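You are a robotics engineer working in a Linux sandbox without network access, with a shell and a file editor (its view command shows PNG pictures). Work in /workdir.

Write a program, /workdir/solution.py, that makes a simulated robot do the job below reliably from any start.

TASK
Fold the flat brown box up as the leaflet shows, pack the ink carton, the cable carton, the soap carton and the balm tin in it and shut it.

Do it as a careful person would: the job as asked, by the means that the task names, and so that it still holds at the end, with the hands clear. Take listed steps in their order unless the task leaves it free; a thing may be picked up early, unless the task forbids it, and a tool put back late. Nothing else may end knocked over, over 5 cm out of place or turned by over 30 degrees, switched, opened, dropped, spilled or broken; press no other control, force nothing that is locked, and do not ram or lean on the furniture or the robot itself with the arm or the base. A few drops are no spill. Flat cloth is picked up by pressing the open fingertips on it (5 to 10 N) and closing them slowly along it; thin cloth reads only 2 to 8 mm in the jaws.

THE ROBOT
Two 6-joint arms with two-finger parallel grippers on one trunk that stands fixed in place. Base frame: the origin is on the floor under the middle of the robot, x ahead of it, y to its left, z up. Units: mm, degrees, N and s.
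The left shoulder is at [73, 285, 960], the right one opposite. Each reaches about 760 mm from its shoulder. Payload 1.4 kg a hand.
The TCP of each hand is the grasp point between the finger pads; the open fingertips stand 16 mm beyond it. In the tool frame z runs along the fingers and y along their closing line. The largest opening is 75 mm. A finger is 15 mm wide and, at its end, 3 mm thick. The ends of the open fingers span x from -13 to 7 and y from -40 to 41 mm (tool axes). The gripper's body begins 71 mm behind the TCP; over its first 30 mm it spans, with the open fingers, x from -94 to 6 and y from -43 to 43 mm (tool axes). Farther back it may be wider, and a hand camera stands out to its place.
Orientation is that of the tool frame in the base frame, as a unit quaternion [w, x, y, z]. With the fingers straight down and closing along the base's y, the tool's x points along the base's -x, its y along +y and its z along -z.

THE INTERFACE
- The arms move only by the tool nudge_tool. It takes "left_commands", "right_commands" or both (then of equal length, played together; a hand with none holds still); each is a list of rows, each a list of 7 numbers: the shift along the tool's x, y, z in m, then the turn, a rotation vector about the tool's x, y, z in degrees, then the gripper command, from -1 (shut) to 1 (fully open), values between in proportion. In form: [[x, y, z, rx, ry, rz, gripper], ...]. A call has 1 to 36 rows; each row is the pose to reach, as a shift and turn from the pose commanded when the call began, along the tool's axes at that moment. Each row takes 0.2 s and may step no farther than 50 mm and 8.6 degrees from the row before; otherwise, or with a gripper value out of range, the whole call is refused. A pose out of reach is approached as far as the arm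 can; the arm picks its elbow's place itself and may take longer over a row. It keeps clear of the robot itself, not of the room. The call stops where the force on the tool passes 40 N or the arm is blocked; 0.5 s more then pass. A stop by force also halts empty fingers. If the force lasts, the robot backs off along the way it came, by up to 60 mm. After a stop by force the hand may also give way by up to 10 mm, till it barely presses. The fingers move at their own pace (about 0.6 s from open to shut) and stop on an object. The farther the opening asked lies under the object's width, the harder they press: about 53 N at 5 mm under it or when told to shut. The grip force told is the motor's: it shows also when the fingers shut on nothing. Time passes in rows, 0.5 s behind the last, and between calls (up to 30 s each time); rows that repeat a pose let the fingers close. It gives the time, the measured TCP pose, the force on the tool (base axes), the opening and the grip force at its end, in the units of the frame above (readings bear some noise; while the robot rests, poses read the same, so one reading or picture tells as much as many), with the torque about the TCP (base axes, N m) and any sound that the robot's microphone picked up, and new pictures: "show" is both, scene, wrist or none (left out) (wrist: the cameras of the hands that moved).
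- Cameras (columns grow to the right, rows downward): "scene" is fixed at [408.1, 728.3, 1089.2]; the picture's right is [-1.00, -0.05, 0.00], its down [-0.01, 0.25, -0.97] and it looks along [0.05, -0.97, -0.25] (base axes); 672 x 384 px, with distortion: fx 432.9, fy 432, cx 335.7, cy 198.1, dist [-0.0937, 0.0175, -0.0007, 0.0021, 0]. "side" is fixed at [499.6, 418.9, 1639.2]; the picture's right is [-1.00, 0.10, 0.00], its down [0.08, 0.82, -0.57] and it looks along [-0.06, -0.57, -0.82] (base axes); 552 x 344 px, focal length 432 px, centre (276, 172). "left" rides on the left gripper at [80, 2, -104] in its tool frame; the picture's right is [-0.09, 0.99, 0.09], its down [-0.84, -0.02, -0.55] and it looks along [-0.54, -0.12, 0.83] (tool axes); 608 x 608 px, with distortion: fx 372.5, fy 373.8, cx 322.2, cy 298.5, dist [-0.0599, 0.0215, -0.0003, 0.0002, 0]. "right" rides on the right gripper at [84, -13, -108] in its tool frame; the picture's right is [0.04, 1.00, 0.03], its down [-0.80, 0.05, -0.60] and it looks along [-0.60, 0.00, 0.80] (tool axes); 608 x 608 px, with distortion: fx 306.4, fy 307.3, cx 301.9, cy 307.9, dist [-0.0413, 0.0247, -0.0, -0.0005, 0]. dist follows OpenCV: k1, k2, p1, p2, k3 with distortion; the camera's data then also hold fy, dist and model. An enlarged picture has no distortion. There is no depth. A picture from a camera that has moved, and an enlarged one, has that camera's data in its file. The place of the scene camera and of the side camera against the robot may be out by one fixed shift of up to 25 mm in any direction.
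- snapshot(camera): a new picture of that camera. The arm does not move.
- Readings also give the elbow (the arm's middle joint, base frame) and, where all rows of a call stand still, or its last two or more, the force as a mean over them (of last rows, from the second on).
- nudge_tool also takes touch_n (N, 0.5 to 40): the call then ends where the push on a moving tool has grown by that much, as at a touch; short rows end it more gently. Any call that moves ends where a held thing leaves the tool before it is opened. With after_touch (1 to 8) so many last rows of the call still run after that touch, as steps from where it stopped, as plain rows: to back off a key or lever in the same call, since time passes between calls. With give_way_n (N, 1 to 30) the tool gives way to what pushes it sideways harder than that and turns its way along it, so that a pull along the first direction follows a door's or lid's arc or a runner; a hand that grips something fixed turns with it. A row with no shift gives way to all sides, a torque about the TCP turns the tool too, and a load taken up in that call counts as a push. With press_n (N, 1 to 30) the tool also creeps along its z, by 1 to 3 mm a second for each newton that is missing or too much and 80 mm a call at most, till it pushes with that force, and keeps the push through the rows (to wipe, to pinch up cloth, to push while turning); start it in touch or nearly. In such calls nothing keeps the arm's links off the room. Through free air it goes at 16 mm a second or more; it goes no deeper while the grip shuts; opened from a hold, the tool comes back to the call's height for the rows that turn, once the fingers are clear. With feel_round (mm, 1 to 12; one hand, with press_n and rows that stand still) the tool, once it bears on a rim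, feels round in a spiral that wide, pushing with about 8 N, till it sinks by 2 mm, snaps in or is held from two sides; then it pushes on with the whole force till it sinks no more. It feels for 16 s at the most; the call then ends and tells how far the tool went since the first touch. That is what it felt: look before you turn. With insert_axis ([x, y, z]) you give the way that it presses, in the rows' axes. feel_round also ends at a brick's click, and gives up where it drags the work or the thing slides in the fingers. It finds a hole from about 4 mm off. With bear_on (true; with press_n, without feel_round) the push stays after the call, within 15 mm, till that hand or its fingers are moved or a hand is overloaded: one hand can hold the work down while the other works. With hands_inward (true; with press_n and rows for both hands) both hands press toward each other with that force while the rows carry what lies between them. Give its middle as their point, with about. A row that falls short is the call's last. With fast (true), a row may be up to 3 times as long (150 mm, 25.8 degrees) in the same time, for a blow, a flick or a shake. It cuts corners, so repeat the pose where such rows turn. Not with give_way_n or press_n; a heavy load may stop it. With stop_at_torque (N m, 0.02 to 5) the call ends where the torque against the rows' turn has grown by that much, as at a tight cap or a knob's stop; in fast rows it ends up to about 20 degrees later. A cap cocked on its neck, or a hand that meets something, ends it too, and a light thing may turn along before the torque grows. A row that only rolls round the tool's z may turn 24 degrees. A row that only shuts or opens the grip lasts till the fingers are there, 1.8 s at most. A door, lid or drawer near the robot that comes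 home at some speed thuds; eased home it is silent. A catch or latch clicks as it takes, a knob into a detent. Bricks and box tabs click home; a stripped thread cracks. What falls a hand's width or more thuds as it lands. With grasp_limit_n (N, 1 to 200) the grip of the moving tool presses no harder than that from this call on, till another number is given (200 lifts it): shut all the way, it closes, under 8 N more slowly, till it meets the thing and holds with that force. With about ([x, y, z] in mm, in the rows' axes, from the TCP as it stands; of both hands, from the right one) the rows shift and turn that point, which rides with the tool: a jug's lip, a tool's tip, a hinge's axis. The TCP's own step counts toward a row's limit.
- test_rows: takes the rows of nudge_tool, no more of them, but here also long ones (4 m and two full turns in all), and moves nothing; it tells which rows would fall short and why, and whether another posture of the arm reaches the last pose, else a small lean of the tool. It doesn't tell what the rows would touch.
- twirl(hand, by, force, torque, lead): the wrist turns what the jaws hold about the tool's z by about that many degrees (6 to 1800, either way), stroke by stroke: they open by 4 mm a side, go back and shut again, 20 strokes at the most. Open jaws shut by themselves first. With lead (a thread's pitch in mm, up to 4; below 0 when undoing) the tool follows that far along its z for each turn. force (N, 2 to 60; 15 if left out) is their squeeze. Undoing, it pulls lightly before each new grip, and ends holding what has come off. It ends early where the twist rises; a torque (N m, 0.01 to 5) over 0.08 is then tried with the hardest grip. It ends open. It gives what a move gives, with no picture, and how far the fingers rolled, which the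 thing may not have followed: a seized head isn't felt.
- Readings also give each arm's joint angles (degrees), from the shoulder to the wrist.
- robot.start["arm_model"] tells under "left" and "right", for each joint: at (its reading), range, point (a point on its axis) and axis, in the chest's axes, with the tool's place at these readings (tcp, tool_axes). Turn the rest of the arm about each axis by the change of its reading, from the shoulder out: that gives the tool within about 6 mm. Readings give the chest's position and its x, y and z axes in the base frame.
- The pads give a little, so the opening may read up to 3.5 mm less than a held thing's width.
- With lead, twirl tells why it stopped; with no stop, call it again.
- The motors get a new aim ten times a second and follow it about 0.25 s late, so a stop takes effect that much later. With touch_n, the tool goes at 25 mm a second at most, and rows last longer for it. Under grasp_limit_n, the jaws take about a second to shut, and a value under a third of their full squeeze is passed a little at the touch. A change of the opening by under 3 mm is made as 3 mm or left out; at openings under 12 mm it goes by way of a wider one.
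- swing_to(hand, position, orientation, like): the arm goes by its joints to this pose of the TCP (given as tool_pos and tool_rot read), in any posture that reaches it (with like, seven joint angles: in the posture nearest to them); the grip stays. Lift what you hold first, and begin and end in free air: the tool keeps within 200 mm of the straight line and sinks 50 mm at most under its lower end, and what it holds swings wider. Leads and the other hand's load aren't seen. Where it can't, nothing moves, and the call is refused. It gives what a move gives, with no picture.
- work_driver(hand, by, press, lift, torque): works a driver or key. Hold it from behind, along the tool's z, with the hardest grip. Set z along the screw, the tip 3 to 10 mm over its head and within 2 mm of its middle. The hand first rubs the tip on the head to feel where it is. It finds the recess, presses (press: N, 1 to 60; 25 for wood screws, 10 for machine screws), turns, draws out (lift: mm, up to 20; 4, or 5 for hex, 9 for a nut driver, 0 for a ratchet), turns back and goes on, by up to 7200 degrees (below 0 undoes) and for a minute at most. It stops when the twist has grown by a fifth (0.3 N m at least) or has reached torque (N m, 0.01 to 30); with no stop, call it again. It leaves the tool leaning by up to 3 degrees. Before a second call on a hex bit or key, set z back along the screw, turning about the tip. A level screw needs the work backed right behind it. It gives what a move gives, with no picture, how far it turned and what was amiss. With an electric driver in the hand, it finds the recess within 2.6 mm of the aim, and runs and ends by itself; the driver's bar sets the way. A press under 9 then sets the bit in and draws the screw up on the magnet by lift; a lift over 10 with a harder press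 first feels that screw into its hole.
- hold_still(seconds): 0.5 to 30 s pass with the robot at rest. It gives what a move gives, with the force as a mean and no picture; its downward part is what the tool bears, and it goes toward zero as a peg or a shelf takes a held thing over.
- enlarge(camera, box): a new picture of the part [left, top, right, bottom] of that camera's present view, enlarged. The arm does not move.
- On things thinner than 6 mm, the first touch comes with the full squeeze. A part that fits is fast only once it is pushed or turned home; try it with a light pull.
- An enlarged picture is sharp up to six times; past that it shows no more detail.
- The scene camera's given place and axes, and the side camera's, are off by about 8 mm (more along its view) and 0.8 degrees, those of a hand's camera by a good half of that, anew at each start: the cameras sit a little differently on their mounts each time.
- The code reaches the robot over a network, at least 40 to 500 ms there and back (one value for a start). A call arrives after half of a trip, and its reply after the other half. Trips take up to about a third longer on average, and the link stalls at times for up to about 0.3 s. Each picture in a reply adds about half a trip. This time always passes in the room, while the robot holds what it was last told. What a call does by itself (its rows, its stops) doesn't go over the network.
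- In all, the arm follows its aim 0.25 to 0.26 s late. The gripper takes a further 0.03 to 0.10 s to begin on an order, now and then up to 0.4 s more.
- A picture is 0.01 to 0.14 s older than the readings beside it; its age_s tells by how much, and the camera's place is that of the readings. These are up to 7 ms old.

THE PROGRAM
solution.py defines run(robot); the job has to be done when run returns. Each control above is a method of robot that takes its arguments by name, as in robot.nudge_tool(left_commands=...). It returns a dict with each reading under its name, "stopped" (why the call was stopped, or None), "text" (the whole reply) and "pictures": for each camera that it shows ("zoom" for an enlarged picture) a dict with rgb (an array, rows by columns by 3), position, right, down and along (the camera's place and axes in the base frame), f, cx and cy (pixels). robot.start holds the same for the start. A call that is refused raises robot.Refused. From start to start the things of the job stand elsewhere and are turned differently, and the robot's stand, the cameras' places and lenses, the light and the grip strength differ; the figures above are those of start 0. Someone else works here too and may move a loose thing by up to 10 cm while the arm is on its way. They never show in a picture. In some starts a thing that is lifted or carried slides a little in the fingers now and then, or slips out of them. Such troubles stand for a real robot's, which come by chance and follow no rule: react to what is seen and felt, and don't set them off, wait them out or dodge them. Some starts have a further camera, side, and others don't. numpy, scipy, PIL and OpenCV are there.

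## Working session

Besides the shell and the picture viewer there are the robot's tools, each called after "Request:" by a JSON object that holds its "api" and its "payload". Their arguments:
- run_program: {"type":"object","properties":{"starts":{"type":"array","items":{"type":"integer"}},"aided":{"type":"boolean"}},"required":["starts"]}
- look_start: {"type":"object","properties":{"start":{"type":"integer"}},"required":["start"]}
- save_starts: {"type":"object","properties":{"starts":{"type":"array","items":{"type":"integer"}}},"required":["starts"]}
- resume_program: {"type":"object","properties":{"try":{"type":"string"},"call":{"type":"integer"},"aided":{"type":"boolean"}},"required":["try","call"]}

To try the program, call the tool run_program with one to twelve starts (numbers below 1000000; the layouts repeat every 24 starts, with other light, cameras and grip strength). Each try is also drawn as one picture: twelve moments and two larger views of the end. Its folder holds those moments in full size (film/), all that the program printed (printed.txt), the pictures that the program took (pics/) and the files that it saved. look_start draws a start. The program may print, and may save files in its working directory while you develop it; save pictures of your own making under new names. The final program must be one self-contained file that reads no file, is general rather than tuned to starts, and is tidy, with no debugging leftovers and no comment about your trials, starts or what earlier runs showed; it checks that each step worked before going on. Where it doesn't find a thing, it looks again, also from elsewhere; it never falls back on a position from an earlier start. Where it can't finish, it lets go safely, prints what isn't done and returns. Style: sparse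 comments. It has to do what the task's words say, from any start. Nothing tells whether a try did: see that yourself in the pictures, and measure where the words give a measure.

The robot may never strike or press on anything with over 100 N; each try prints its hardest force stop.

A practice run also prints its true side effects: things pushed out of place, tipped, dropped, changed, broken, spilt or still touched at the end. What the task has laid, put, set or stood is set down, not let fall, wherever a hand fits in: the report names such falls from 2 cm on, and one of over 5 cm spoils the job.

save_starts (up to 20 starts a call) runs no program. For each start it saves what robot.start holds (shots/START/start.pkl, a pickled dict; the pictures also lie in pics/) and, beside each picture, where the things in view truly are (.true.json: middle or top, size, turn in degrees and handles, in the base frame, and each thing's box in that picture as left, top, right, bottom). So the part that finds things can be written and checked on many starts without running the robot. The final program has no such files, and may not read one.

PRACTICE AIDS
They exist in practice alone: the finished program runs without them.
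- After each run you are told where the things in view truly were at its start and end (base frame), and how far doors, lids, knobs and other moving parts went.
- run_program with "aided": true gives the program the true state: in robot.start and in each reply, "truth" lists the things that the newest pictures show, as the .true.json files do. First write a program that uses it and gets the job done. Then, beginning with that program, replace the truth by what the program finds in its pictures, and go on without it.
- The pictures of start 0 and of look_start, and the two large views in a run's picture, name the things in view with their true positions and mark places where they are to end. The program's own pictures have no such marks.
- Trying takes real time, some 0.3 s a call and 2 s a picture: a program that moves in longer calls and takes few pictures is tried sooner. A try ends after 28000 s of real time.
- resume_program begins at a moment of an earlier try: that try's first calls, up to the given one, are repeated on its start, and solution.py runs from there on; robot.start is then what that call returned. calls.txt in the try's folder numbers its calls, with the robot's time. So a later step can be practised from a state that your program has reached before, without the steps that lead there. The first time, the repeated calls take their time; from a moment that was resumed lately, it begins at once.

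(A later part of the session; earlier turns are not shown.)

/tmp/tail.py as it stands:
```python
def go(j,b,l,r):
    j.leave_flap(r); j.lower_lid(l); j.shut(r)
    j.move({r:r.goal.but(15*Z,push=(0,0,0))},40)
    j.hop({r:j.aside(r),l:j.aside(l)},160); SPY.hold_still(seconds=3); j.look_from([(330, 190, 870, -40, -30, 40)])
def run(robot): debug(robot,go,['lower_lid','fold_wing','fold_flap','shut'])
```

```bash
cd /workdir && cat src/d_fold.py
```

```text
# ---------------------------------------------------------------- folding

ACROSS = aim(-Z, -X)
TABLE_GUESS = 740
FLEX = 6.0
REST = 0.57
# Fingertip x, distance from the middle, z, then heading, pitch and lean of the hand.
LOOKOUTS = [(300, 300, 950, 0, -10, 0), (410, 280, 930, 0, 0, 0), (430, 110, 870, -30, 0, 15),
            (330, 190, 870, -40, -30, 40), (280, 170, 950, 35, 0, 0), (290, 160, 910, 130, -35, -40),
            (420, 160, 860, 120, 20, 10), (340, 150, 880, 30, -10, 10)]


def hand(side, heading=0, lean=0, pitch=0):
    """Fingers down and closing across the box; then the camera turned, and the top tipped, to the arm's side and the front."""
    return turn((pitch, lean * side, 0)) @ turn(Z * heading * side) @ ACROSS


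class Flap:
    """Poses for working a panel with the outer finger of an open hand."""

    def __init__(self, box, arm, crease, out, width, R, lift):
        self.box, self.arm, self.crease, self.out, self.width, self.R = box, arm, vec(*crease, 0), out, width, R
        self.lift, self.level = lift, 0

    def finger(self, x, z, inward=0, up=0, lean=8, gap=50):
        return self.box.at(self.crease + x * self.out + (z + self.level) * Z, turn(np.cross(Z, self.out) * lean) @ self.R,
                           gap, up * Z - inward * self.out, self.R.T @ self.out * gap / 2 - X * np.clip(40 * self.R[2, 0], -5, 5))

    def at_edge(self, a, along, lower=0, lean=8):
        return self.finger(self.width * cos(a), self.width * sin(a) - lower,
                           self.lift * (along * cos(a) + sin(a)), self.lift * (cos(a) - along * sin(a)), lean)

    def on_face(self, a, effort=1.2, inset=12):
        r, force = self.width - inset, effort * self.lift
        return self.finger(r * cos(a) + 1.5 * sin(a), r * sin(a) + 1.5 * (1 - cos(a)), force * sin(a), force * cos(a), 25)


class Folder:
    def __init__(self, body):
        self.body, self.move, self.other = body, body.move, body.other
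        self.box, self.rounds = None, []

    def look_from(self, lookouts):
        views = []
        for x, y, z, heading, pitch, lean in lookouts:
            self.body.travel({arm: Pose((x, -y * arm.side, z), turn(Z * heading * arm.side) @ turn(-Y * pitch) @
                                        turn(X * lean * arm.side) @ aim(-Z, Y)) for arm in self.body.arms}, rest=1)
            views += self.body.look(*self.body.arms)
        return views

    def survey(self):
        """Finds the blank and calibrates both arms on it."""
        views = self.look_from(LOOKOUTS)
        for arm in self.body.arms:
            balance(arm, [view for view in views if view.arm is arm], TABLE_GUESS)
        fits = max((sight_blank(views, guess, (45, 28, 14, 7, 3)) for guess in guess_blank(views, TABLE_GUESS)),
                   key=lambda fits: sum(fit.found.sum() for _, fit in fits))
        for radii in ((25, 12, 6, 3), (8, 4, 3), None):
            if len(fits) < 3:
                raise Failed("the flat box was not found")
            self.rounds = [[Sighting(*fit) for fit in fits]]
            self.box = calibrate(self.body.arms, self.rounds)
            for view in views:
                view.locate()
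            fits = radii and sight_blank(views, self.box, radii)
        return views

    def hop(self, goals, height=75, **options):
        """Up, over and down to each goal."""
        paths = {}
        for arm, goal in goals.items():
            over = [pose.but(Z * max(0, self.box.p[2] + height - pose.p[2]), push=(0, 0, 0)) for pose in (arm.goal, goal)]
            paths[arm] = over + [goal]
        self.move(paths, **options)

    def touch(self, arm, pose):
        """Sets the hand down on what lies at about `pose`; gives how much higher it was met."""
        for depth in (6, 10, 14):
            self.move({arm: pose.but(-depth * Z)}, 30)
            if arm.load[2] < -5:
                break
        return arm.now.p[2] - arm.load[2] / FLEX - pose.p[2]

    def pin(self, arm, x, y, R, force=22):
        pose = self.box.at((x * arm.side, y, CARD), R)
        self.hop({arm: pose.but(9 * Z)})
        self.move({arm: [pose, pose.but(push=-force * Z)]}, 40)

    def aside(self, arm):
        return self.box.at((190 * arm.side, 0, 90), turn(Y * 15 * arm.side) @ ACROSS)

    def locate(self):
        """Looks where the flat blank lies now."""
        views = self.look_from([(330, 190, 870, -40, -30, 40)])
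        self.box = fit_box(views, self.box, Box((25, 25, 0, 0, 0, 10)), (40, 25, 14, 7, 3))

    def drag(self, target):
        """Slides the blank towards `target` under the fingertips of both hands."""
        box, swing = self.box, wrap(target.state[5] - self.box.state[5])
        part = 1 / np.ceil(abs(swing) / 50 + 1e-6)
        pivot = Y * np.clip((vec(390, 0, 0) - box.p) @ box.R[:, 1], -20, 150)
        start = box.p + box.R @ pivot + CARD * Z
        paths = {}
        for arm in self.body.arms:
            spot = box.R.T @ (start + turn(-Z * swing * part / 2) @ Y * -78 * arm.side - box.p)
            points = [step.p + step.R @ spot for step in (box.towards(target, t) for t in np.linspace(0, part, 5))]
            R = turn(X * 25 * arm.side) @ aim(-Z, Y)
            R = max((arm.stretch(Pose(p, R), 80).R for p in points), key=lambda R: R[2, 2])
            pulls = [np.zeros(3)] + [2.6 * (b - a) / (norm(b - a) + 0.5) for a, b in zip(points, points[1:])]
            paths[arm] = [Pose(p - Z, R, 0, pull - 5 * Z) for p, pull in zip(points, pulls)]
        self.body.travel({arm: path[0].but(50 * Z, push=(0, 0, 0)) for arm, path in paths.items()})
        self.move({arm: path[0].but(8 * Z, push=(0, 0, 0)) for arm, path in paths.items()})
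        self.move(paths, 60)
        self.move({arm: [arm.now, arm.now.but(50 * Z)] for arm in paths})

    def prise(self, flap):
        """Lifts a flat panel by friction on its edge, till it stays off the table; the other hand is holding the card."""
        arm, holder, width = flap.arm, self.other(flap.arm), flap.width
        flap.level = max(-4, self.touch(arm, flap.finger(width + 8, 0)))
        self.move({arm: [flap.finger(width + 7, 0, 0, -4), flap.finger(width, 0, 3, -5), flap.finger(width, 0, 3.6 * flap.lift, -5)],
                   holder: holder.goal.but(push=holder.goal.push + 1.8 * flap.lift * self.box.R @ flap.out)}, 40)
        self.move({arm: [flap.at_edge(a, 3.6) for a in (10, 20, 35)]}, 60, rest=5)
        self.move({arm: [flap.at_edge(28, 0).but(push=(0, 0, 0)), flap.finger(width + 10, 0.3 * width)]}, 80)

    def raise_up(self, flap):
        """Pushes a prised panel up till the finger lies against its face."""
        arm, width = flap.arm, flap.width
        low = max(2, 0.22 * width - 10)
        self.move({arm: flap.finger(width + 10, low, lean=10)}, 80)
        self.move({arm: [flap.finger(0.97 * width, low, 2.7 * flap.lift, lean=12), flap.at_edge(30, 2.1, 8, 16),
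                         flap.at_edge(45, 1.2, 8, 22), flap.on_face(65)]}, 60, ease=False)

    def fold_side(self, arm, top=165):
        flap = Flap(self.box, arm, (96.5 * arm.side, 0), X * arm.side, 50, ACROSS, 3.3)
        self.hop({arm: flap.finger(flap.width + 9, 10)})
        self.pin(self.other(arm), 25, 0, hand(-arm.side, lean=22))
        self.prise(flap)
        self.raise_up(flap)
        self.move({arm: [flap.on_face(a) for a in np.linspace(85, top, 4)]}, 60, rest=15)
        self.move({arm: [flap.on_face(110, 0), flap.on_face(80, 0), flap.on_face(60, 0, 0)]}, 80)
        self.box["side", arm.side] = REST * top

    def fold_ear(self, arm, end):
        s = arm.side

        def pose(angle, gap=0.0, ahead=0.0, z=30):
            out, back = (vec(-s * sin(a), end * cos(a), 0) for a in (angle, angle + ahead))
            R = np.c_[-back, np.cross(Z, back), -Z] @ turn(-Y * 8)
            return self.box.at(vec(96.5 * s, 63.3 * end, z) + 36 * out, R, gap, point=(-10, 0, 0))

        top = max(a for a in range(120, 159, 2) if a == 120 or arm.margin(pose(a)) > 1)
        self.pin(self.other(arm), *((38, -20, hand(-s, 0, 19, 12)) if end > 0 else (20, 0, hand(-s, 10, 20, -12))), 15)
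        self.hop({arm: pose(-20, 55, 55)})
        self.move({arm: pose(35, 8)}, 60)
        self.body.grip(arm, 25)
        self.move({arm: [pose(a) for a in np.linspace(35, top, 9)]}, rest=15)
        self.move({arm: [pose(a) for a in np.linspace(top, 90, 5)]})
        self.move({arm: [pose(90, 25), pose(90, 25, z=70)]}, 80, grasp_limit_n=200)
        self.box["ear", s, end] = REST * top
        self.hop({arm: self.aside(arm)})

    def raise_front(self, arm):
        s = arm.side
        flap = Flap(self.box, arm, (20 * s, -66.5), -Y, 104.4, hand(s, 90, 20), 2.4)
        self.hop({arm: flap.finger(flap.width + 9, 10)})
        self.pin(self.other(arm), 45, 33, hand(-s, 70, 22), 26)
        self.prise(flap)
        flap.crease[0] = 54 * s
        self.raise_up(flap)
        over = [flap.finger(2 - 38 * sin(a), 52 + 38 * cos(a), max(1, 4.5 * cos(a)), -6 * sin(a), 25) for a in (25, 50, 80, 110)]
        self.move({arm: [flap.on_face(90), *over]}, 60, rest=10)
        self.move({arm: [flap.finger(-25, 70, lean=20), flap.finger(15, 85), flap.finger(50, 112)]}, 80)

    def roll_front(self, arm):
        s = arm.side

        def pose(y, z, pitch, gap, forward, down):
            return self.box.at((54 * s, y, z), turn(X * pitch) @ hand(s, 90, 20), gap, (0, forward, -down), (4, s * gap / 2, 0))

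        self.move({arm: [pose(-165, 105, 10, 50, 0, 0), pose(-163, 55, 22, 50, 0, 0)]})
        self.move({arm: [pose(-109, 48, 38, 50, 2.5, 1), pose(-78, 40, 42, 50, 3.5, 3), pose(-69, 40, 35, 46, 3.5, 5),
                         pose(-68, 40, 15, 43, 3, 6), pose(-68, 40, 0, 41, 3, 6), pose(-70, 34, -7, 39, 2, 5),
                         pose(-75, 27, -15, 35, 0, 2)]}, 60)
        self.move({arm: pose(-75, 27, -15, 16, 0, 0)}, 10, rest=3, grasp_limit_n=45)
        self.move({arm: [pose(-68, 22, 0, 12, 0, 0), pose(-68, 18, 0, 12, 0, 0)]}, 40)
        self.move({arm: [pose(-85, 22, 0, 60, 0, 0), pose(-85, 75, 0, 60, 0, 0)]}, grasp_limit_n=200)
        self.box = self.box.folded(front=90, top=82, inner=98)

    @staticmethod
    def handle(box, arm, gap=0.0, z=30):
        return box.at((55 * arm.side, -63.1, z), hand(arm.side, 90, 40), gap)

    def hold(self, arm):
        """Takes the box by its front wall."""
        self.hop({arm: self.handle(self.box, arm, 45)})
        return self.body.grip(arm, 40)

    def let_go(self, arm):
        self.move({arm: arm.goal.but(gap=40, push=(0, 0, 0))}, grasp_limit_n=200)
        self.hop({arm: self.handle(self.box, arm, 40, 75).but(150 * arm.side * self.box.R[:, 0])})

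    def raise_lid(self, arm):
        s, holder = arm.side, self.other(arm)

        def under(box, force=2.2, out=0, depth=None):
            R, p = box.frames()["lid"]
            depth = 8 + 30 * max(R[2, 2], 0) if depth is None else depth
            return arm.stretch(Pose(p + R @ ((100 + out) * s, 185, -depth), self.box.R @ hand(s, 0, 52), 0, force * R[:, 2]))

        tipped = self.box.tipped(13)
        self.hop({arm: under(tipped, 0, 70, 0)})
        self.move({holder: self.handle(tipped, holder)}, 60)
        self.move({arm: [under(tipped, 0, 40, 25), under(tipped, 0)]}, 80)
        self.move({arm: under(self.box.folded(back=25)), holder: self.handle(self.box, holder).but(push=-8 * Z)}, 60)
        self.move({arm: [under(self.box.folded(back=a, lid=b)) for a, b in ((45, 10), (60, 15))]}, 80)
        self.move({arm: [under(self.box.folded(back=a, lid=b), 2.2, -15) for a, b in ((75, 22), (90, 30))]}, 80, rest=15)
        self.move({arm: [under(self.box.folded(back=60, lid=15), 0), under(self.box.folded(back=50, lid=10), 0, 70)]}, 80)
        self.box = self.box.folded(back=50, lid=20)

    def on_wing(self, arm, angle, gap=0.0, back=0, y=88, z=132):
        """Jaws round a wing of the upright lid."""
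        s = arm.side
        R = turn(-Z * s * angle) @ hand(s, 90, 33)
        return self.box.at(vec(92 * s, y, z) + 27 * vec(s * cos(angle), -sin(angle), 0), R, gap, point=back * Z)

    def stand_lid(self, arm):
        """Pulls the lid upright by a wing, and keeps hold of it."""
        _, y, z = self.box.spot("lid", 0, 224)
        self.hop({arm: self.on_wing(arm, 0, 75, 60, y - 12, z - 22)}, 130)
        self.move({arm: [self.on_wing(arm, 0, 75, 0, y - 12, z - 22), self.on_wing(arm, 0, 60, 0, 0.5 * y + 24, 0.3 * z + 86),
                         self.on_wing(arm, 8, 8)]}, 80)
        self.body.grip(arm, 50)

    def take_wing(self, arm):
        self.hop({arm: self.on_wing(arm, 0, 60, 60)}, 180)
        self.move({arm: [self.on_wing(arm, 0, 60), self.on_wing(arm, 8, 8)]}, 80)
        self.body.grip(arm, 50)

    def astride(self, arm, x, y, gap, force=0):
        """Jaws round the upright lid, from its side."""
        return self.box.at((x * arm.side, y, 113), hand(arm.side, 90, 70), gap, -X * force * arm.side)

    def fold_wing(self, arm):
        """Turns the gripped wing in, then slides the jaws over wing and lid and presses them together."""
        holder = self.other(arm)
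        self.move({arm: [self.on_wing(arm, a) for a in np.linspace(10, 106, 12)]}, rest=12)
        self.move({arm: [self.on_wing(arm, a) for a in np.linspace(106, 62, 5)]})
        self.move({arm: [self.on_wing(arm, 62, 30), self.on_wing(arm, 62, 30, 55)]}, 80)
        self.move({arm: [self.on_wing(arm, 25, 40, 75), self.astride(arm, 160, 83, 40).but(25 * Z), self.astride(arm, 135, 83, 40)]})
        path = [self.astride(arm, *step) for step in ((105, 83, 40), (85, 83, 40, 5), (69, 81, 34, 3), (69, 84, 12))]
        self.move({arm: path, holder: [holder.goal.but(push=-pose.push) for pose in path]}, 50)
        self.body.grip(arm, 50)
        self.move({arm: self.astride(arm, 69, 86.5, 0)}, rest=12)
        self.box["wing", arm.side] = 100

    def leave_wing(self, arm):
        self.move({arm: [self.astride(arm, x, y, 75) for x, y in ((69, 75), (92, 70), (150, 70), (170, 30))]}, 80)

    def on_flap(self, arm, angle, gap=0.0, back=14, y=88, z=170):
        return self.box.at((40 * arm.side, y, z), turn(X * angle) @ hand(arm.side, 90, 20), gap, point=back * Z)

    def with_lid(self, pose, back, lid):
        """Where a pose on the upright lid goes as the two creases under it are folded."""
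        (R0, p0), (R1, p1) = (self.box.folded(back=b, lid=a).frames()["lid"] for b, a in ((68, 22), (back, lid)))
        return pose.but(p=p1 + R1 @ R0.T @ (pose.p - p0), R=R1 @ R0.T @ pose.R)

    def fold_flap(self, arm):
        holder = self.other(arm)
        held = holder.goal

        def twist(*steps, **options):
            self.move({arm: [self.with_lid(self.on_flap(arm, angle), 68 - lean, 22) for angle, lean in steps],
                       holder: [self.with_lid(held, 68 - lean, 22) for _, lean in steps]}, **options)

        self.hop({arm: self.on_flap(arm, 8, 60, 60)}, 230)
        self.move({arm: [self.on_flap(arm, 5, 60), self.on_flap(arm, 10, 8)]}, 80)
        self.body.grip(arm, 50)
        twist((35, 5), (60, 12), (80, 18), (100, 22), rest=12)
        twist((78, 11), (56, 0))
        self.move({arm: [self.on_flap(arm, 56, 30), self.on_flap(arm, 56, 30, 60)]}, 80)
        self.move({arm: [self.on_flap(arm, 25, 40, 70), self.on_flap(arm, 0, 40, 50)]})
        self.move({arm: [self.on_flap(arm, 0, *step) for step in ((40, 18, 88), (42, 0, 84), (34, -25, 81), (12, -25, 84))]}, 50)
        self.body.grip(arm, 50)
        self.move({arm: self.on_flap(arm, 0, 0, -25, 86.5)}, rest=12)
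        self.box["flap"] = 100

    def leave_flap(self, arm):
        self.move({arm: [self.on_flap(arm, 0, 75, -25, 70), self.on_flap(arm, 5, 75, 30, 70)]}, 80)

    def on_lid(self, arm, lid, down=2, lift=0):
        spot = self.box.folded(back=87, lid=lid).spot("lid", 25 * arm.side, 195, -lift)
        return self.box.at(spot, hand(arm.side, 70, 30), 0, -down * Z, (5, 0, 0))

    def lower_lid(self, arm):
        """Leads the lid down by its clinched wing, till the other hand can keep it there."""
        presser = self.other(arm)
        held = arm.goal
        self.move({presser: self.on_lid(presser, 53, 0).but(self.box.R @ (110 * presser.side, 60, 110))})
        self.move({arm: [self.with_lid(held, *step) for step in ((78, 30), (84, 40), (86, 54))]}, 60)
        self.move({presser: self.on_lid(presser, 53, 0, 30)})
        self.move({presser: self.on_lid(presser, 53)}, 40)
        self.move({arm: [self.with_lid(self.astride(arm, *step), 86, 54) for step in ((69, 88, 30), (95, 88, 34), (140, 88, 34))]},
                  60, grasp_limit_n=200)

    def shut(self, arm):
        s, helper = arm.side, self.other(arm)

        def front(y, z, x=35):
            return self.box.at((-x * s, y, z), turn(X * 30) @ hand(-s, 90, 35), point=(3, 0, 0))

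        self.move({helper: [front(-60, 90, 150), front(-85, 75, 100), front(-80, 68)]})
        self.move({arm: [self.on_lid(arm, 60), self.on_lid(arm, 68)]}, 60)
        self.move({helper: front(-45, 68)}, 40)
        self.move({arm: self.on_lid(arm, 77), helper: front(-48, 59)}, 40)
        self.move({arm: self.on_lid(arm, 82), helper: front(-80, 62)}, 40)
        self.move({arm: [self.on_lid(arm, 92, 4), self.on_lid(arm, 93, 12)]}, 40, rest=15)
```

Request:
{"api": "resume_program", "payload": {"try": "042_start19", "call": 160, "aided": true}}

```text
start 19: the program ran to its end; ended at 479 s after 18 calls; force stops 0; side effects: flat box on the floor; picture: runs/044_start19/film.png
truly, at the start (base frame, mm): flat brown box middle [431.0, 29.0, 742.0], turned -87.0 degrees; ink carton middle [458.0, 304.0, 750.0], turned -101.0 degrees; flat brown box inside top [433.0, 30.0, 744.0], turned -87.0 degrees; cable carton middle [485.0, -168.0, 749.0], turned -94.0 degrees; soap carton middle [331.0, 285.0, 750.0], turned -9.0 degrees; balm tin middle [356.0, -170.0, 750.0], turned -111.0 degrees; flat brown box right front ear middle [345.0, -96.0, 742.0], turned to -0.0 degrees (shut 90.0, open 0.0); flat brown box left front ear middle [333.0, 146.0, 742.0], turned to -0.0 degrees (shut 90.0, open 0.0); flat brown box inner wall middle [283.0, 22.0, 742.0], turned to -0.0 degrees (shut 90.0, open 0.0); flat brown box wall top middle [311.0, 24.0, 742.0], turned to -0.0 degrees (shut 90.0, open 0.0); flat brown box front wall middle [339.0, 25.0, 742.0], turned to -0.0 degrees (shut 90.0, open 0.0); flat brown box left side middle [425.0, 151.0, 742.0], turned to 0.0 degrees (shut 90.0, open 0.0); flat brown box right side middle [437.0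, -92.0, 742.0], turned to 0.0 degrees (shut 90.0, open 0.0); flat brown box left back ear middle [516.0, 155.0, 742.0], turned to 0.0 degrees (shut 90.0, open 0.0); flat brown box right back ear middle [528.0, -87.0, 742.0], turned to 0.0 degrees (shut 90.0, open 0.0); flat brown box back wall middle [523.0, 34.0, 742.0], turned to -0.0 degrees (shut 90.0, open 0.0)
truly, at the end (base frame, mm): flat brown box middle [362.0, 110.0, 2.0], turned -47.0 degrees; ink carton middle [458.0, 304.0, 750.0], turned -101.0 degrees; cable carton middle [485.0, -168.0, 749.0], turned -94.0 degrees; soap carton middle [331.0, 285.0, 750.0], turned -9.0 degrees; balm tin middle [356.0, -170.0, 750.0], turned -111.0 degrees; hub cover middle [577.0, 447.0, 754.0], turned 69.0 degrees; dust cap middle [679.0, 326.0, 747.0], turned 77.0 degrees
truly, parts that move: flat brown box right front ear turns from 90 (shut) to 0 (open) degrees: -0 at the start, -0 to -0 on the way, -0 at the end; flat brown box left front ear turns from 90 (shut) to 0 (open) degrees: -0 at the start, -0 to -0 on the way, -0 at the end; flat brown box inner wall turns from 90 (shut) to 0 (open) degrees: -0 at the start, -0 to 99.4 on the way, 97.7 at the end; flat brown box wall top turns from 90 (shut) to 0 (open) degrees: -0 at the start, -0 to 81.4 on the way, 81.4 at the end; flat brown box front wall turns from 90 (shut) to 0 (open) degrees: -0 at the start, -0 to 89.7 on the way, 89.5 at the end; flat brown box left side turns from 90 (shut) to 0 (open) degrees: 0 at the start, 0 to 89.3 on the way, 89.3 at the end; flat brown box right side turns from 90 (shut) to 0 (open) degrees: 0 at the start, 0 to 89.5 on the way, 89.5 at the end; flat brown box left back ear turns from 90 (shut) to 0 (open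) degrees: 0 at the start, 0 to 90 on the way, 84.6 at the end
```

```bash
cd /workdir; cat src/b_arm.py; cat tools/b.sh tools/l.sh tools/o.sh
```

```text
# ---------------------------------------------------------------- arms

LOW = vec(-148, -88, 2, -88, 2, -118)
HIGH = vec(173, 118, 175, 88, 178, 118)
STIFFNESS = vec(320, 340, 340, 10, 10, 10)
STICTION = vec(0.08, 0.33, 0.2, 0.7, 0.45, 0.6)
PLAY = vec(0.14, 0.06, 0, 0, 0.04, 0.07)
TCP = vec(44, 0, 166.3)
TIP = vec(0, 0, 16)
OPEN = 75.0
PLATFORM_X, PLATFORM_Z = 160, 845


def links(side, q):
    """Origin and axes of each link; the last is the TCP's."""
    p, R = vec(60, -300 * side, 960), turn(Z * side * q[0])
    out = [(p, R)]
    for shift, angle in (((20, 0, 0), q[1]), ((0, 0, 264), q[2]), ((-60, 0, 245), q[3])):
        p, R = p + R @ shift, R @ turn(Y * angle)
        out.append((p, R))
    p, R = p + R[:, 2] * 74, R @ turn(X * side * (q[4] - 90))
    out.append((p, R))
    R = R @ turn(Z * side * q[5])
    return out + [(p + R @ TCP, R)]


def solve(side, p, R):
    """Joint angles for a TCP pose, or None where it is too far."""
    wrist = p - R @ TCP - (60, -300 * side, 960)
    heading = atan(wrist[1], wrist[0])
    M = turn(-Z * heading) @ R
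    lean = np.degrees(np.arcsin(np.clip(-M[1, 2], -1, 1)))
    pitch = atan(M[0, 2], M[2, 2]) % 360
    r, z = norm(wrist[:2]) - 20 - 74 * sin(pitch), wrist[2] - 74 * cos(pitch)
    fore = np.hypot(245, 60)
    c = (r * r + z * z - 264 ** 2 - fore ** 2) / (2 * 264 * fore)
    if abs(c) > 1:
        return None
    bend = np.degrees(np.arccos(c))
    shoulder = atan(r, z) - atan(fore * sin(bend), 264 + fore * cos(bend))
    elbow = bend + atan(60, 245)
    return vec(side * heading, shoulder, elbow, pitch - shoulder - elbow, 90 + side * lean,
               side * atan(M[1, 0], M[1, 1]))


def tip_jacobian(side, q):
    frames = links(side, q)
    tip = frames[5][0] + frames[5][1] @ TIP
    axes = [R[:, k] * s for (_, R), k, s in zip(frames, (2, 1, 1, 1, 0, 2), (side, 1, 1, 1, side, side))]
    points = [p for p, _ in frames[:5]] + [frames[4][0]]
    return np.cross(axes, tip - np.array(points)).T / 1000


class Pose:
    """Where the fingertips are to be, how wide open, and the force they are to push with."""

    def __init__(self, p, R, gap=0.0, push=(0, 0, 0)):
        self.p, self.R, self.gap, self.push = vec(*p), R, gap, vec(*push)

    def but(self, shift=0, **changes):
        return Pose(**{**vars(self), "p": self.p + shift, **changes})

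    def towards(self, other, t):
        return Pose(self.p + (other.p - self.p) * t, self.R @ turn(turn_vector(self.R.T @ other.R) * t),
                    self.gap + (other.gap - self.gap) * t, self.push + (other.push - self.push) * t)


def hand_parts(pose):
    """Fingers, body, motor and camera as convex sets of points."""
    g = pose.gap / 2
    finger = np.vstack([block((-6, 6), (g, g + 2.5), [0]), block((-50, 6), (g, g + 16), [-47]),
                        block((-95, 6), (g, g + 24), (-68, -78))])
    wide = max(42, g + 24)
    parts = [finger, finger * (1, -1, 1), block((-95, 6), (-wide, wide), (-78, -102)),
             block((-76, -12), (-32, 32), (-102, -215)), block((-12, 102), (-22, 22), (-115, -150))]
    return [pose.p + part @ pose.R.T for part in parts]


HAND = np.vstack(hand_parts(Pose(TIP, np.eye(3), 50)) + [block((-76, -12), (-32, 32), (-130, -160, -190))])


class Arm:
    def __init__(self, name, side):
        self.name, self.side = name, side
        self.offsets, self.base, self.mount = np.zeros(6), np.zeros(3), np.zeros(6)
        self.lead, self.slack = np.zeros(6), np.zeros(6)
        self.gains = np.ones(3)
        self.q = self.goal = self.commanded = None

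    def read(self, reply):
        w, x, y, z = reply[self.name + "_tool_rot"]
        self.reading = vec(*reply[self.name + "_tool_pos"]), Rotation.from_quat([x, y, z, w]).as_matrix()
        q = np.delete(reply[self.name + "_joint angles"], 2)
        finer = solve(self.side, *self.reading)
        if finer is not None and abs(finer - q).max() < 1:
            q = finer
        if self.q is not None:
            self.slack = np.clip(self.slack + self.q - q, -PLAY, PLAY)
        self.q = q
        self.gap = reply[self.name + "_finger_gap"]
        self.force = vec(*reply[self.name + "_wrist_force"])

    def pose_at(self, q, gap=0.0):
        p, R = links(self.side, q + self.offsets)[5]
        return Pose(p + R @ TIP + self.base, R, gap)

    @property
    def now(self):
        return self.pose_at(self.q + self.slack, self.gap)

    @property
    def load(self):
        """The force that the fingertips exert, from how far the joints trail their command."""
        lag = solve(self.side, *self.commanded) - self.q - self.lead
        give = np.degrees(tip_jacobian(self.side, self.q) / STIFFNESS)
        return np.linalg.lstsq((give / (STICTION + 0.1)).T, lag / (STICTION + 0.1), rcond=None)[0]

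    def joints(self, pose):
        q = solve(self.side, pose.p - pose.R @ TIP - self.base, pose.R)
        return None if q is None else q - self.offsets

    def margin(self, pose):
        """Room left to the nearest joint limit, to a stretched elbow and to the robot's platform."""
        q = self.joints(pose)
        if q is None:
            return -99
        p, R = links(self.side, q)[5]
        x, _, z = (p + HAND @ R.T).T
        return min((q - LOW).min(), (HIGH - q).min(), (q[2] - 22) / 2, np.maximum(x - PLATFORM_X, z - PLATFORM_Z).min())

    def stretch(self, pose, rise=0):
        """`pose`, with the fingers pointed away from the shoulder as far as it takes to get there."""
        across = unit(np.cross(pose.p - (60, -300 * self.side, 0), Z))
        tilted = [pose.but(R=turn(across * pitch) @ pose.R) for pitch in range(0, 56, 5)]
        return max(tilted, key=lambda p: min(6, self.margin(p), self.margin(p.but(rise * Z))))

    def command_for(self, pose, before):
        """The TCP pose to ask for, so that the soft joints end at `pose` with its push."""
        q = self.joints(pose)
        self.lead = np.clip(self.lead + 1.5 * (q - self.joints(before)), -STICTION, STICTION)
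        load = np.degrees(tip_jacobian(self.side, q).T @ pose.push / STIFFNESS)
        return links(self.side, np.clip(q + self.lead + load, LOW + 0.7, HIGH - 0.7))[5]

    def rows(self, poses):
        p0, R0 = self.commanded
        out = []
        for pose in poses:
            last, step = Pose(*self.commanded), Pose(*self.command_for(pose, self.goal))
            step = last.towards(step, 1 / max(1, norm(step.p - last.p) / 48, norm(turn_vector(last.R.T @ step.R)) / 8))
            self.commanded = p, R = step.p, step.R
            self.goal = pose
            grip = np.clip(pose.gap / OPEN * 2 - 1, -1, 1)
            out.append([float(v) for v in (*R0.T @ (p - p0) / 1000, *turn_vector(R0.T @ R), grip)])
        return out

    def resync(self):
        self.commanded = self.reading
        self.goal = self.pose_at(self.q, self.goal.gap if self.goal else self.gap)
        self.lead = np.zeros(6)


class Body:
    """Both arms, moved through fingertip poses."""

    def __init__(self, robot):
        self.robot = robot
        self.arms = self.left, self.right = Arm("left", -1), Arm("right", 1)
        self.take(robot.start)
        for arm in self.arms:
            arm.resync()

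    def take(self, reply):
        self.reply = reply
        for arm in self.arms:
            arm.read(reply)

    def move(self, paths, speed=150, ease=True, rest=0, carrying=False, **options):
        """Takes each arm through its poses in step."""
        paths = {arm: [path] if isinstance(path, Pose) else list(path) for arm, path in paths.items()}
        legs = max(map(len, paths.values()))
        paths = {arm: [arm.goal] + path + path[-1:] * (legs - len(path)) for arm, path in paths.items()}
        lengths = [max(self.row_count(path[i], path[i + 1], speed) for path in paths.values()) for i in range(legs)]
        marks = np.r_[0, np.cumsum(lengths)]
        tail = [t for t in (0.9, 0.35, 0.08) if ease and t < marks[-1] - 0.2] + [0]
        ticks = np.linspace(0, marks[-1] - tail[0], int(np.ceil(marks[-1] - tail[0])) + 1)[1:]
        ticks = np.interp(np.r_[ticks, marks[-1] - vec(*tail[1:], *[0] * rest)], marks, range(legs + 1))
        rows = {}
        for arm, path in paths.items():
            rows[arm] = [path[i].towards(path[i + 1], t - i) for t in ticks for i in [min(int(t), legs - 1)]]
            if min(map(arm.margin, rows[arm])) < min(0.5, arm.margin(arm.goal) - 1):
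                raise Failed(f"the {arm.name} hand cannot reach {np.round(min(rows[arm], key=arm.margin).p)}")
        self.play(rows, carrying, options)

    def play(self, rows, carrying, options):
        """Sends the rows. Card that gives way in the jaws stops a call, which slackens both arms; then both go on."""
        stops = 0
        while any(rows.values()):
            self.take(self.robot.nudge_tool(**{arm.name + "_commands": arm.rows(rows[arm][:36]) for arm in rows}, **options))
            stop = self.reply["stopped"] or "".join(re.findall(r"\w+ hand out of reach", self.reply["text"]))
            if not stop:
                rows = {arm: poses[36:] for arm, poses in rows.items()}
                continue
            done, count, stops = int(re.search(r"\d+|$", stop)[0] or 1) - 1, max(map(len, rows.values())), stops + 1
            rows = {arm: rows.get(arm, [arm.goal] * count)[done:] for arm in self.arms}
            for arm in self.arms:
                if self.reply["stopped"] or arm.name in stop:
                    arm.resync()
            if carrying or stops > 4 or "left the tool" not in stop:
                raise Failed(stop)

    @staticmethod
    def row_count(a, b, speed):
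        swing = norm(turn_vector(a.R.T @ b.R)) / min(6.5, 2 + speed / 20) + norm(b.push - a.push) / 3
        return max(norm(b.p - a.p) / (0.2 * speed), swing, abs(b.gap - a.gap) / min(25, 0.4 * speed), 1e-3)

    def settle(self, *arms, within=1.0):
        """Works off what friction has left between goal and pose."""
        for _ in range(3):
            late = [arm for arm in arms if norm(arm.now.p - arm.goal.p) > within]
            if not late:
                return
            for arm in late:
                error = arm.joints(arm.goal) - arm.q - arm.slack
                lag = np.clip(solve(arm.side, *arm.commanded) - arm.q, -STICTION, STICTION)
                arm.commanded = links(arm.side, arm.q + lag)[5]
                arm.lead = np.clip(lag + 4 * error, -STICTION, STICTION)
            self.move({arm: arm.goal for arm in late})

    def travel(self, goals, **options):
        """Goes to each goal by turning the joints evenly."""
        paths = {}
        for arm, goal in goals.items():
            if arm.margin(goal) < 0.5:
                raise Failed(f"the {arm.name} hand cannot reach {np.round(goal.p)}")
            steps = np.linspace([*arm.joints(arm.goal), arm.goal.gap], [*arm.joints(goal), goal.gap], 9)[1:]
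            paths[arm] = [arm.pose_at(step[:6], step[6]) for step in steps]
        self.move(paths, 200, **options)

    def other(self, arm):
        return self.arms[arm.side < 0]

    def look(self, *arms):
        return [View(self.robot.snapshot(camera=arm.name)["pictures"][arm.name], arm, self.other(arm)) for arm in arms]

    def grip(self, arm, force):
        arm.goal = arm.goal.but(gap=0.0)
        self.move({arm: arm.goal}, grasp_limit_n=force)
        return arm.gap

    def swing(self, arm, pose):
        p, R = links(arm.side, arm.joints(pose))[5]
        x, y, z, w = Rotation.from_matrix(R).as_quat()
        self.take(self.robot.swing_to(hand=arm.name, position=p.tolist(), orientation=[w, x, y, z]))
        arm.resync()
        if not self.reply["stopped"]:
            arm.commanded, arm.goal = (p, R), pose.but(gap=arm.goal.gap)


#!/bin/bash
# tools/b.sh [run call] < tail   : builds solution.py (debug); with run+call embeds that saved state
cd /workdir; cat > /tmp/tail.py; cat src/[a-e]_*.py src/dbg.py /tmp/tail.py > solution.py
[ -n "$1" ] && python -c "
import base64,zlib;print('STATE=',base64.b64encode(zlib.compress(open('runs/$1/st_$2.pkl','rb').read())))" >> solution.py
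python -m py_compile solution.py
#!/bin/bash
/workdir/tools/o.sh "$@" | sed -E 's/S[LR](89|90) //g; s/F(89|90) T8. I(9.|100) ?//; s/e[FB][LR](8[3-9]|90) //g'
#!/bin/bash
# o.sh [pattern] [tail] [run prefix]: lines of out.txt of the latest call's runs
cd /workdir; date +%H:%M; p=${3:-$(ls runs|sort -V|tail -1|cut -d_ -f1)_*}
for d in $(ls -d runs/$p|sort -V); do echo "=== $d"; grep -E "${1:-.}" $d/out.txt | tail -n ${2:-100} | cut -c1-${W:-400}; done
```

```bash
cd /workdir && tools/l.sh; cat src/dbg.py
```

```text
11:15
=== runs/044_start19
161 leave_flap R 54,66,197 d 3,-1,-1 f 0,0,1 g75 | 344,18,742,-88,0 T81 I98 B68 L22 fl92 wL172 wR100
162 lower_lid R 133,70,214 d 2,-2,-1 f 0,0,0 g0 | 344,17,743,-88,0 T81 I98 B69 L21 fl92 wL172 wR100
163 lower_lid L -69,17,92 d 0,-4,-2 f 0,1,0 g5 | 338,16,747,-91,3 B90 L48 fl91 wL172 wR100
164 lower_lid R 23,32,128 d 2,0,0 f 1,0,1 g0 | 339,16,747,-91,3 T81 B90 L49 fl91 wL172 wR100
165 lower_lid R 22,18,105 d 1,6,0 f 1,-1,0 g0 | 338,17,746,-91,2 T81 B90 L49 fl91 wL172 wR100
166 lower_lid L -139,23,95 d 1,1,0 f -2,-1,1 g34 | 282,23,744,-102,3 T81 B70 L32 fl91 wL104 wR99
## 166 448s lower_lid(left) | 282,23,744,-102,3 F90? T81 I98? B70 L32 fl91 wL104 wR99
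167 shut L -33,-81,68 d -1,0,-1 f -2,-2,4 g0 | 278,24,744,-104,5 B67 L31 fl91 wL104 wR99
168 shut R 26,0,86 d 5,-1,-2 f 1,0,2 g0 | 202,62,713,-116,30 T81 I98 B42 L22 fl91 wL103 wR99
169 shut L -32,-48,68 d 1,-2,-2 f -3,-4,7 g0 | 203,66,716,-120,28 T81 I98 B34 L21 fl91 wL98 wR99
170 shut L -34,-50,58 d -1,-1,-2 f -4,-5,9 g0 R 27,-5,74 d 6,-1,-3 f 0,0,1 g0 | 204,69,713,-122,31 T81 I98 B35 L21 fl90 wL98 wR99
171 shut L -30,-79,67 d 3,1,3 f 7,8,-15 g0 R 26,-6,68 d 5,-1,-2 f 0,0,0 g0 | 208,70,702,-116,45 T81 I98 B35 L21 fl88 wL92 wR99
172 shut R 44,-16,42 d 23,-9,-14 f 2,0,3 g0 | 208,70,702,-116,44 T81 I98 B35 L21 fl88 wL92 wR99
## 172 463s shut(right) | 208,70,702,-116,44 SR90? F90? T81 I98 B35 L21 fl88 wL92 wR99
173  R 26,-6,69 d 5,1,-1 f -2,0,-1 g0 | 208,70,702,-116,44 T81 I98 B35 L21 fl88 wL92 wR99
174 hop L -188,0,89 d 2,0,-1 f -1,1,3 g0 R 191,-1,89 d 1,-1,-1 f -1,0,-1 g0 | 362,110,2,-47,0 
## > 174 hop heard: thud, thud
176 look_from/travel L -166,-13,128 d 0,1,-2 f -1,-1,1 g0 R 215,-5,128 d 1,-1,-2 f -4,0,-2 g0 | 362,110,2,-47,0 
## 178 478s end | 362,110,2,-47,0 SL89? SR90? eBL85? eBR85? F90? T81? I98? B35? L21? fl88? wL92? wR99?
# ---------------------------------------------------------------- DEBUG
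import builtins, pickle, sys, traceback, time, base64, zlib
np.set_printoptions(precision=1,suppress=True,linewidth=220)
def log(*a): builtins.print(*a,file=open('out.txt','a'))
def print(*a): log('## PRINT',*a); builtins.print(*a)
SHORT={'left side':'SL','right side':'SR','left front ear':'eFL','right front ear':'eFR','left back ear':'eBL','right back ear':'eBR','front wall':'F','wall top':'T','inner wall':'I','back wall':'B','lid':'L','lid flap':'fl','left lid wing':'wL','right lid wing':'wR'}
MINE={('side',-1):'SL',('side',1):'SR',('ear',-1,-1):'eFL',('ear',1,-1):'eFR',('ear',-1,1):'eBL',('ear',1,1):'eBR','front':'F','top':'T','inner':'I','back':'B','lid':'L','flap':'fl',('wing',-1):'wL',('wing',1):'wR'}
def ii(v): return ','.join(str(int(round(x))) for x in v)
def freeze(o,top=False):
    if isinstance(o,Arm) and not top: return ('@arm',o.side)
    if type(o).__name__=='View': return ('@obj','View',{k:freeze(v) for k,v in vars(o).items() if k not in('raw','hidden')})
    if hasattr(o,'__dict__') and type(o).__name__ in globals(): return ('@obj',type(o).__name__,{k:freeze(v) for k,v in vars(o).items()})
    if isinstance(o,list): return [freeze(x) for x in o]
    if isinstance(o,dict): return {k:freeze(v) for k,v in o.items()}
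    return o
def thaw(o,b):
    if isinstance(o,tuple) and o and isinstance(o[0],str) and o[0]=='@arm': return b.arms[o[1]>0]
    if isinstance(o,tuple) and o and isinstance(o[0],str) and o[0]=='@obj':
        x=object.__new__(globals()[o[1]]); vars(x).update(thaw(o[2],b)); return x
    if isinstance(o,list): return [thaw(x,b) for x in o]
    if isinstance(o,dict): return {k:thaw(v,b) for k,v in o.items()}
    return o
class Spy:
    def __init__(s,r,n=0): s.r=r; s.start=r.start; s.Refused=r.Refused; s.n=n; s.T={}; s.job=None; s.upd(r.start); s.t=0; s.keep(r.start,'start')
    def upd(s,r):
        s.fresh={t['name'].replace('flat brown box ',''):t for t in r.get('truth',[])}; s.T.update(s.fresh)
    def keep(s,r,tag):
        e={a:b for a,b in r.items() if a!='pictures'}; e['pictures']={a:{c:d for c,d in b.items() if c!='rgb'} for a,b in r.get('pictures',{}).items()}; e['n']=s.n; e['tag']=tag
        if s.job and e['pictures']: e['state']=s.state()
        pickle.dump(e,open('log.pkl','ab'))
    def state(s):
        j=s.job; return dict(n=s.n,arms=[freeze(a,True)[2] for a in j.body.arms],job={k:freeze(v) for k,v in vars(j).items() if k!='body' and not callable(v)})
    def truth(s,all=False):
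        b=s.T.get('flat brown box')
        return (ii([*b['centre'],b['yaw'],b['tilt']]) if b else '')+' '+' '.join(f"{v}{s.T[n]['now']:.0f}"+'?'*(n not in s.fresh) for n,v in SHORT.items() if n in (s.T if all else s.fresh) and abs(s.T[n]['now'])>1.5)
    def mark(s,name):
        pickle.dump(s.state(),open(f'st_{s.n}.pkl','wb')); log('##',s.n,f'{s.t:.0f}s',name,'|',s.truth(True))
    def __getattr__(s,name):
        def f(**k):
            r=getattr(s.r,name)(**k); s.n+=1; s.upd(r); s.t=r.get('t',s.t)
            st=[f.name for f in traceback.extract_stack() if f.filename.endswith('solution.py')]; tag='/'.join([x for x in st if x not in('run','f','move','play','main','<genexpr>','<lambda>','w','go','debug','<listcomp>')][-2:])
            o=[]
            if 'left_tool_pos' in r and s.job:
                for a in s.job.body.arms:
                    a.read(r)
                    if a.name+'_commands' in k or k.get('hand')==a.name:
                        B=s.job.box; R,p=(B.R,B.p) if B else (np.eye(3),0)
                        o+=[a.name[0].upper(),ii(R.T@(a.now.p-p)),'d',ii(R.T@(a.now.p-a.goal.p)),'f',ii(R.T@a.load),'g%.0f'%a.gap]
            if o: log(s.n,tag,*o,'|',s.truth())
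            for l in r['text'].split('\n'):
                if 'left_tool_pos' in r and not l.startswith(('t:','left_','right_','chest','left joints','right joints','stops so','picture')) and 'mean' not in l[:40]: log('## >',s.n,tag,l.replace('out of reach, approached as far as the arm can','OOR')[:130])
            s.keep(r,tag)
            return r
        return f
STATE=None; SPY=None
def debug(robot,go,marked=()):
    global SPY
    st=STATE and pickle.loads(zlib.decompress(base64.b64decode(STATE)))
    SPY=Spy(robot,st['n'] if st else 0)
    if 'left_tool_pos' not in SPY.start: SPY.start=SPY.hold_still(seconds=0.5)
    b=Body(SPY); j=SPY.job=Folder(b)
    if st:
        for a,d in zip(b.arms,st['arms']): vars(a).update(thaw(d,b))
        vars(j).update(thaw(st['job'],b))
    def wrapped(name):
        fn=getattr(j,name)
        def w(*a,**k):
            r=fn(*a,**k); SPY.mark(name+'('+','.join(str(getattr(x,'name',x))[:12] for x in a if isinstance(x,(int,float,str)) or hasattr(x,'name'))+')'+(f'={r}' if isinstance(r,(bool,np.bool_)) else '')); return r
        setattr(j,name,w)
    for name in marked: wrapped(name)
    try: go(j,b,*b.arms)
    except Exception: log('## EXC',traceback.format_exc().strip().split('\n')[-1],[(f.name,f.lineno) for f in traceback.extract_tb(sys.exc_info()[2])][1:]); builtins.print('exception')
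    SPY.mark('end')
def boxerr(j):
    t=SPY.T.get('flat brown box')
    if t:
        e=np.r_[j.box.p-[*t['centre'][:2],t['foot_top_z'][0]],wrap(j.box.state[5]-t['yaw'])]
        if not hasattr(j,'e0'): j.e0=e
        log('## box',ii(j.box.state[[0,1,2,5]]),'err',e-j.e0,'sup %.2f'%getattr(j.box,'support',0),' '.join(f'{v}{j.box[n]:.0f}' for n,v in MINE.items() if abs(j.box[n])>1.5))
def cheat(j):
    t=SPY.T['flat brown box']; j.box.state[[0,1,5]]=np.r_[t['centre'][:2],t['yaw']]+j.e0[[0,1,3]]
def cheat2(j):
    cheat(j); inv={v:n for n,v in SHORT.items()}
    for n,v in MINE.items():
        if inv[v] in SPY.T: j.box[n]=SPY.T[inv[v]]['now']
```

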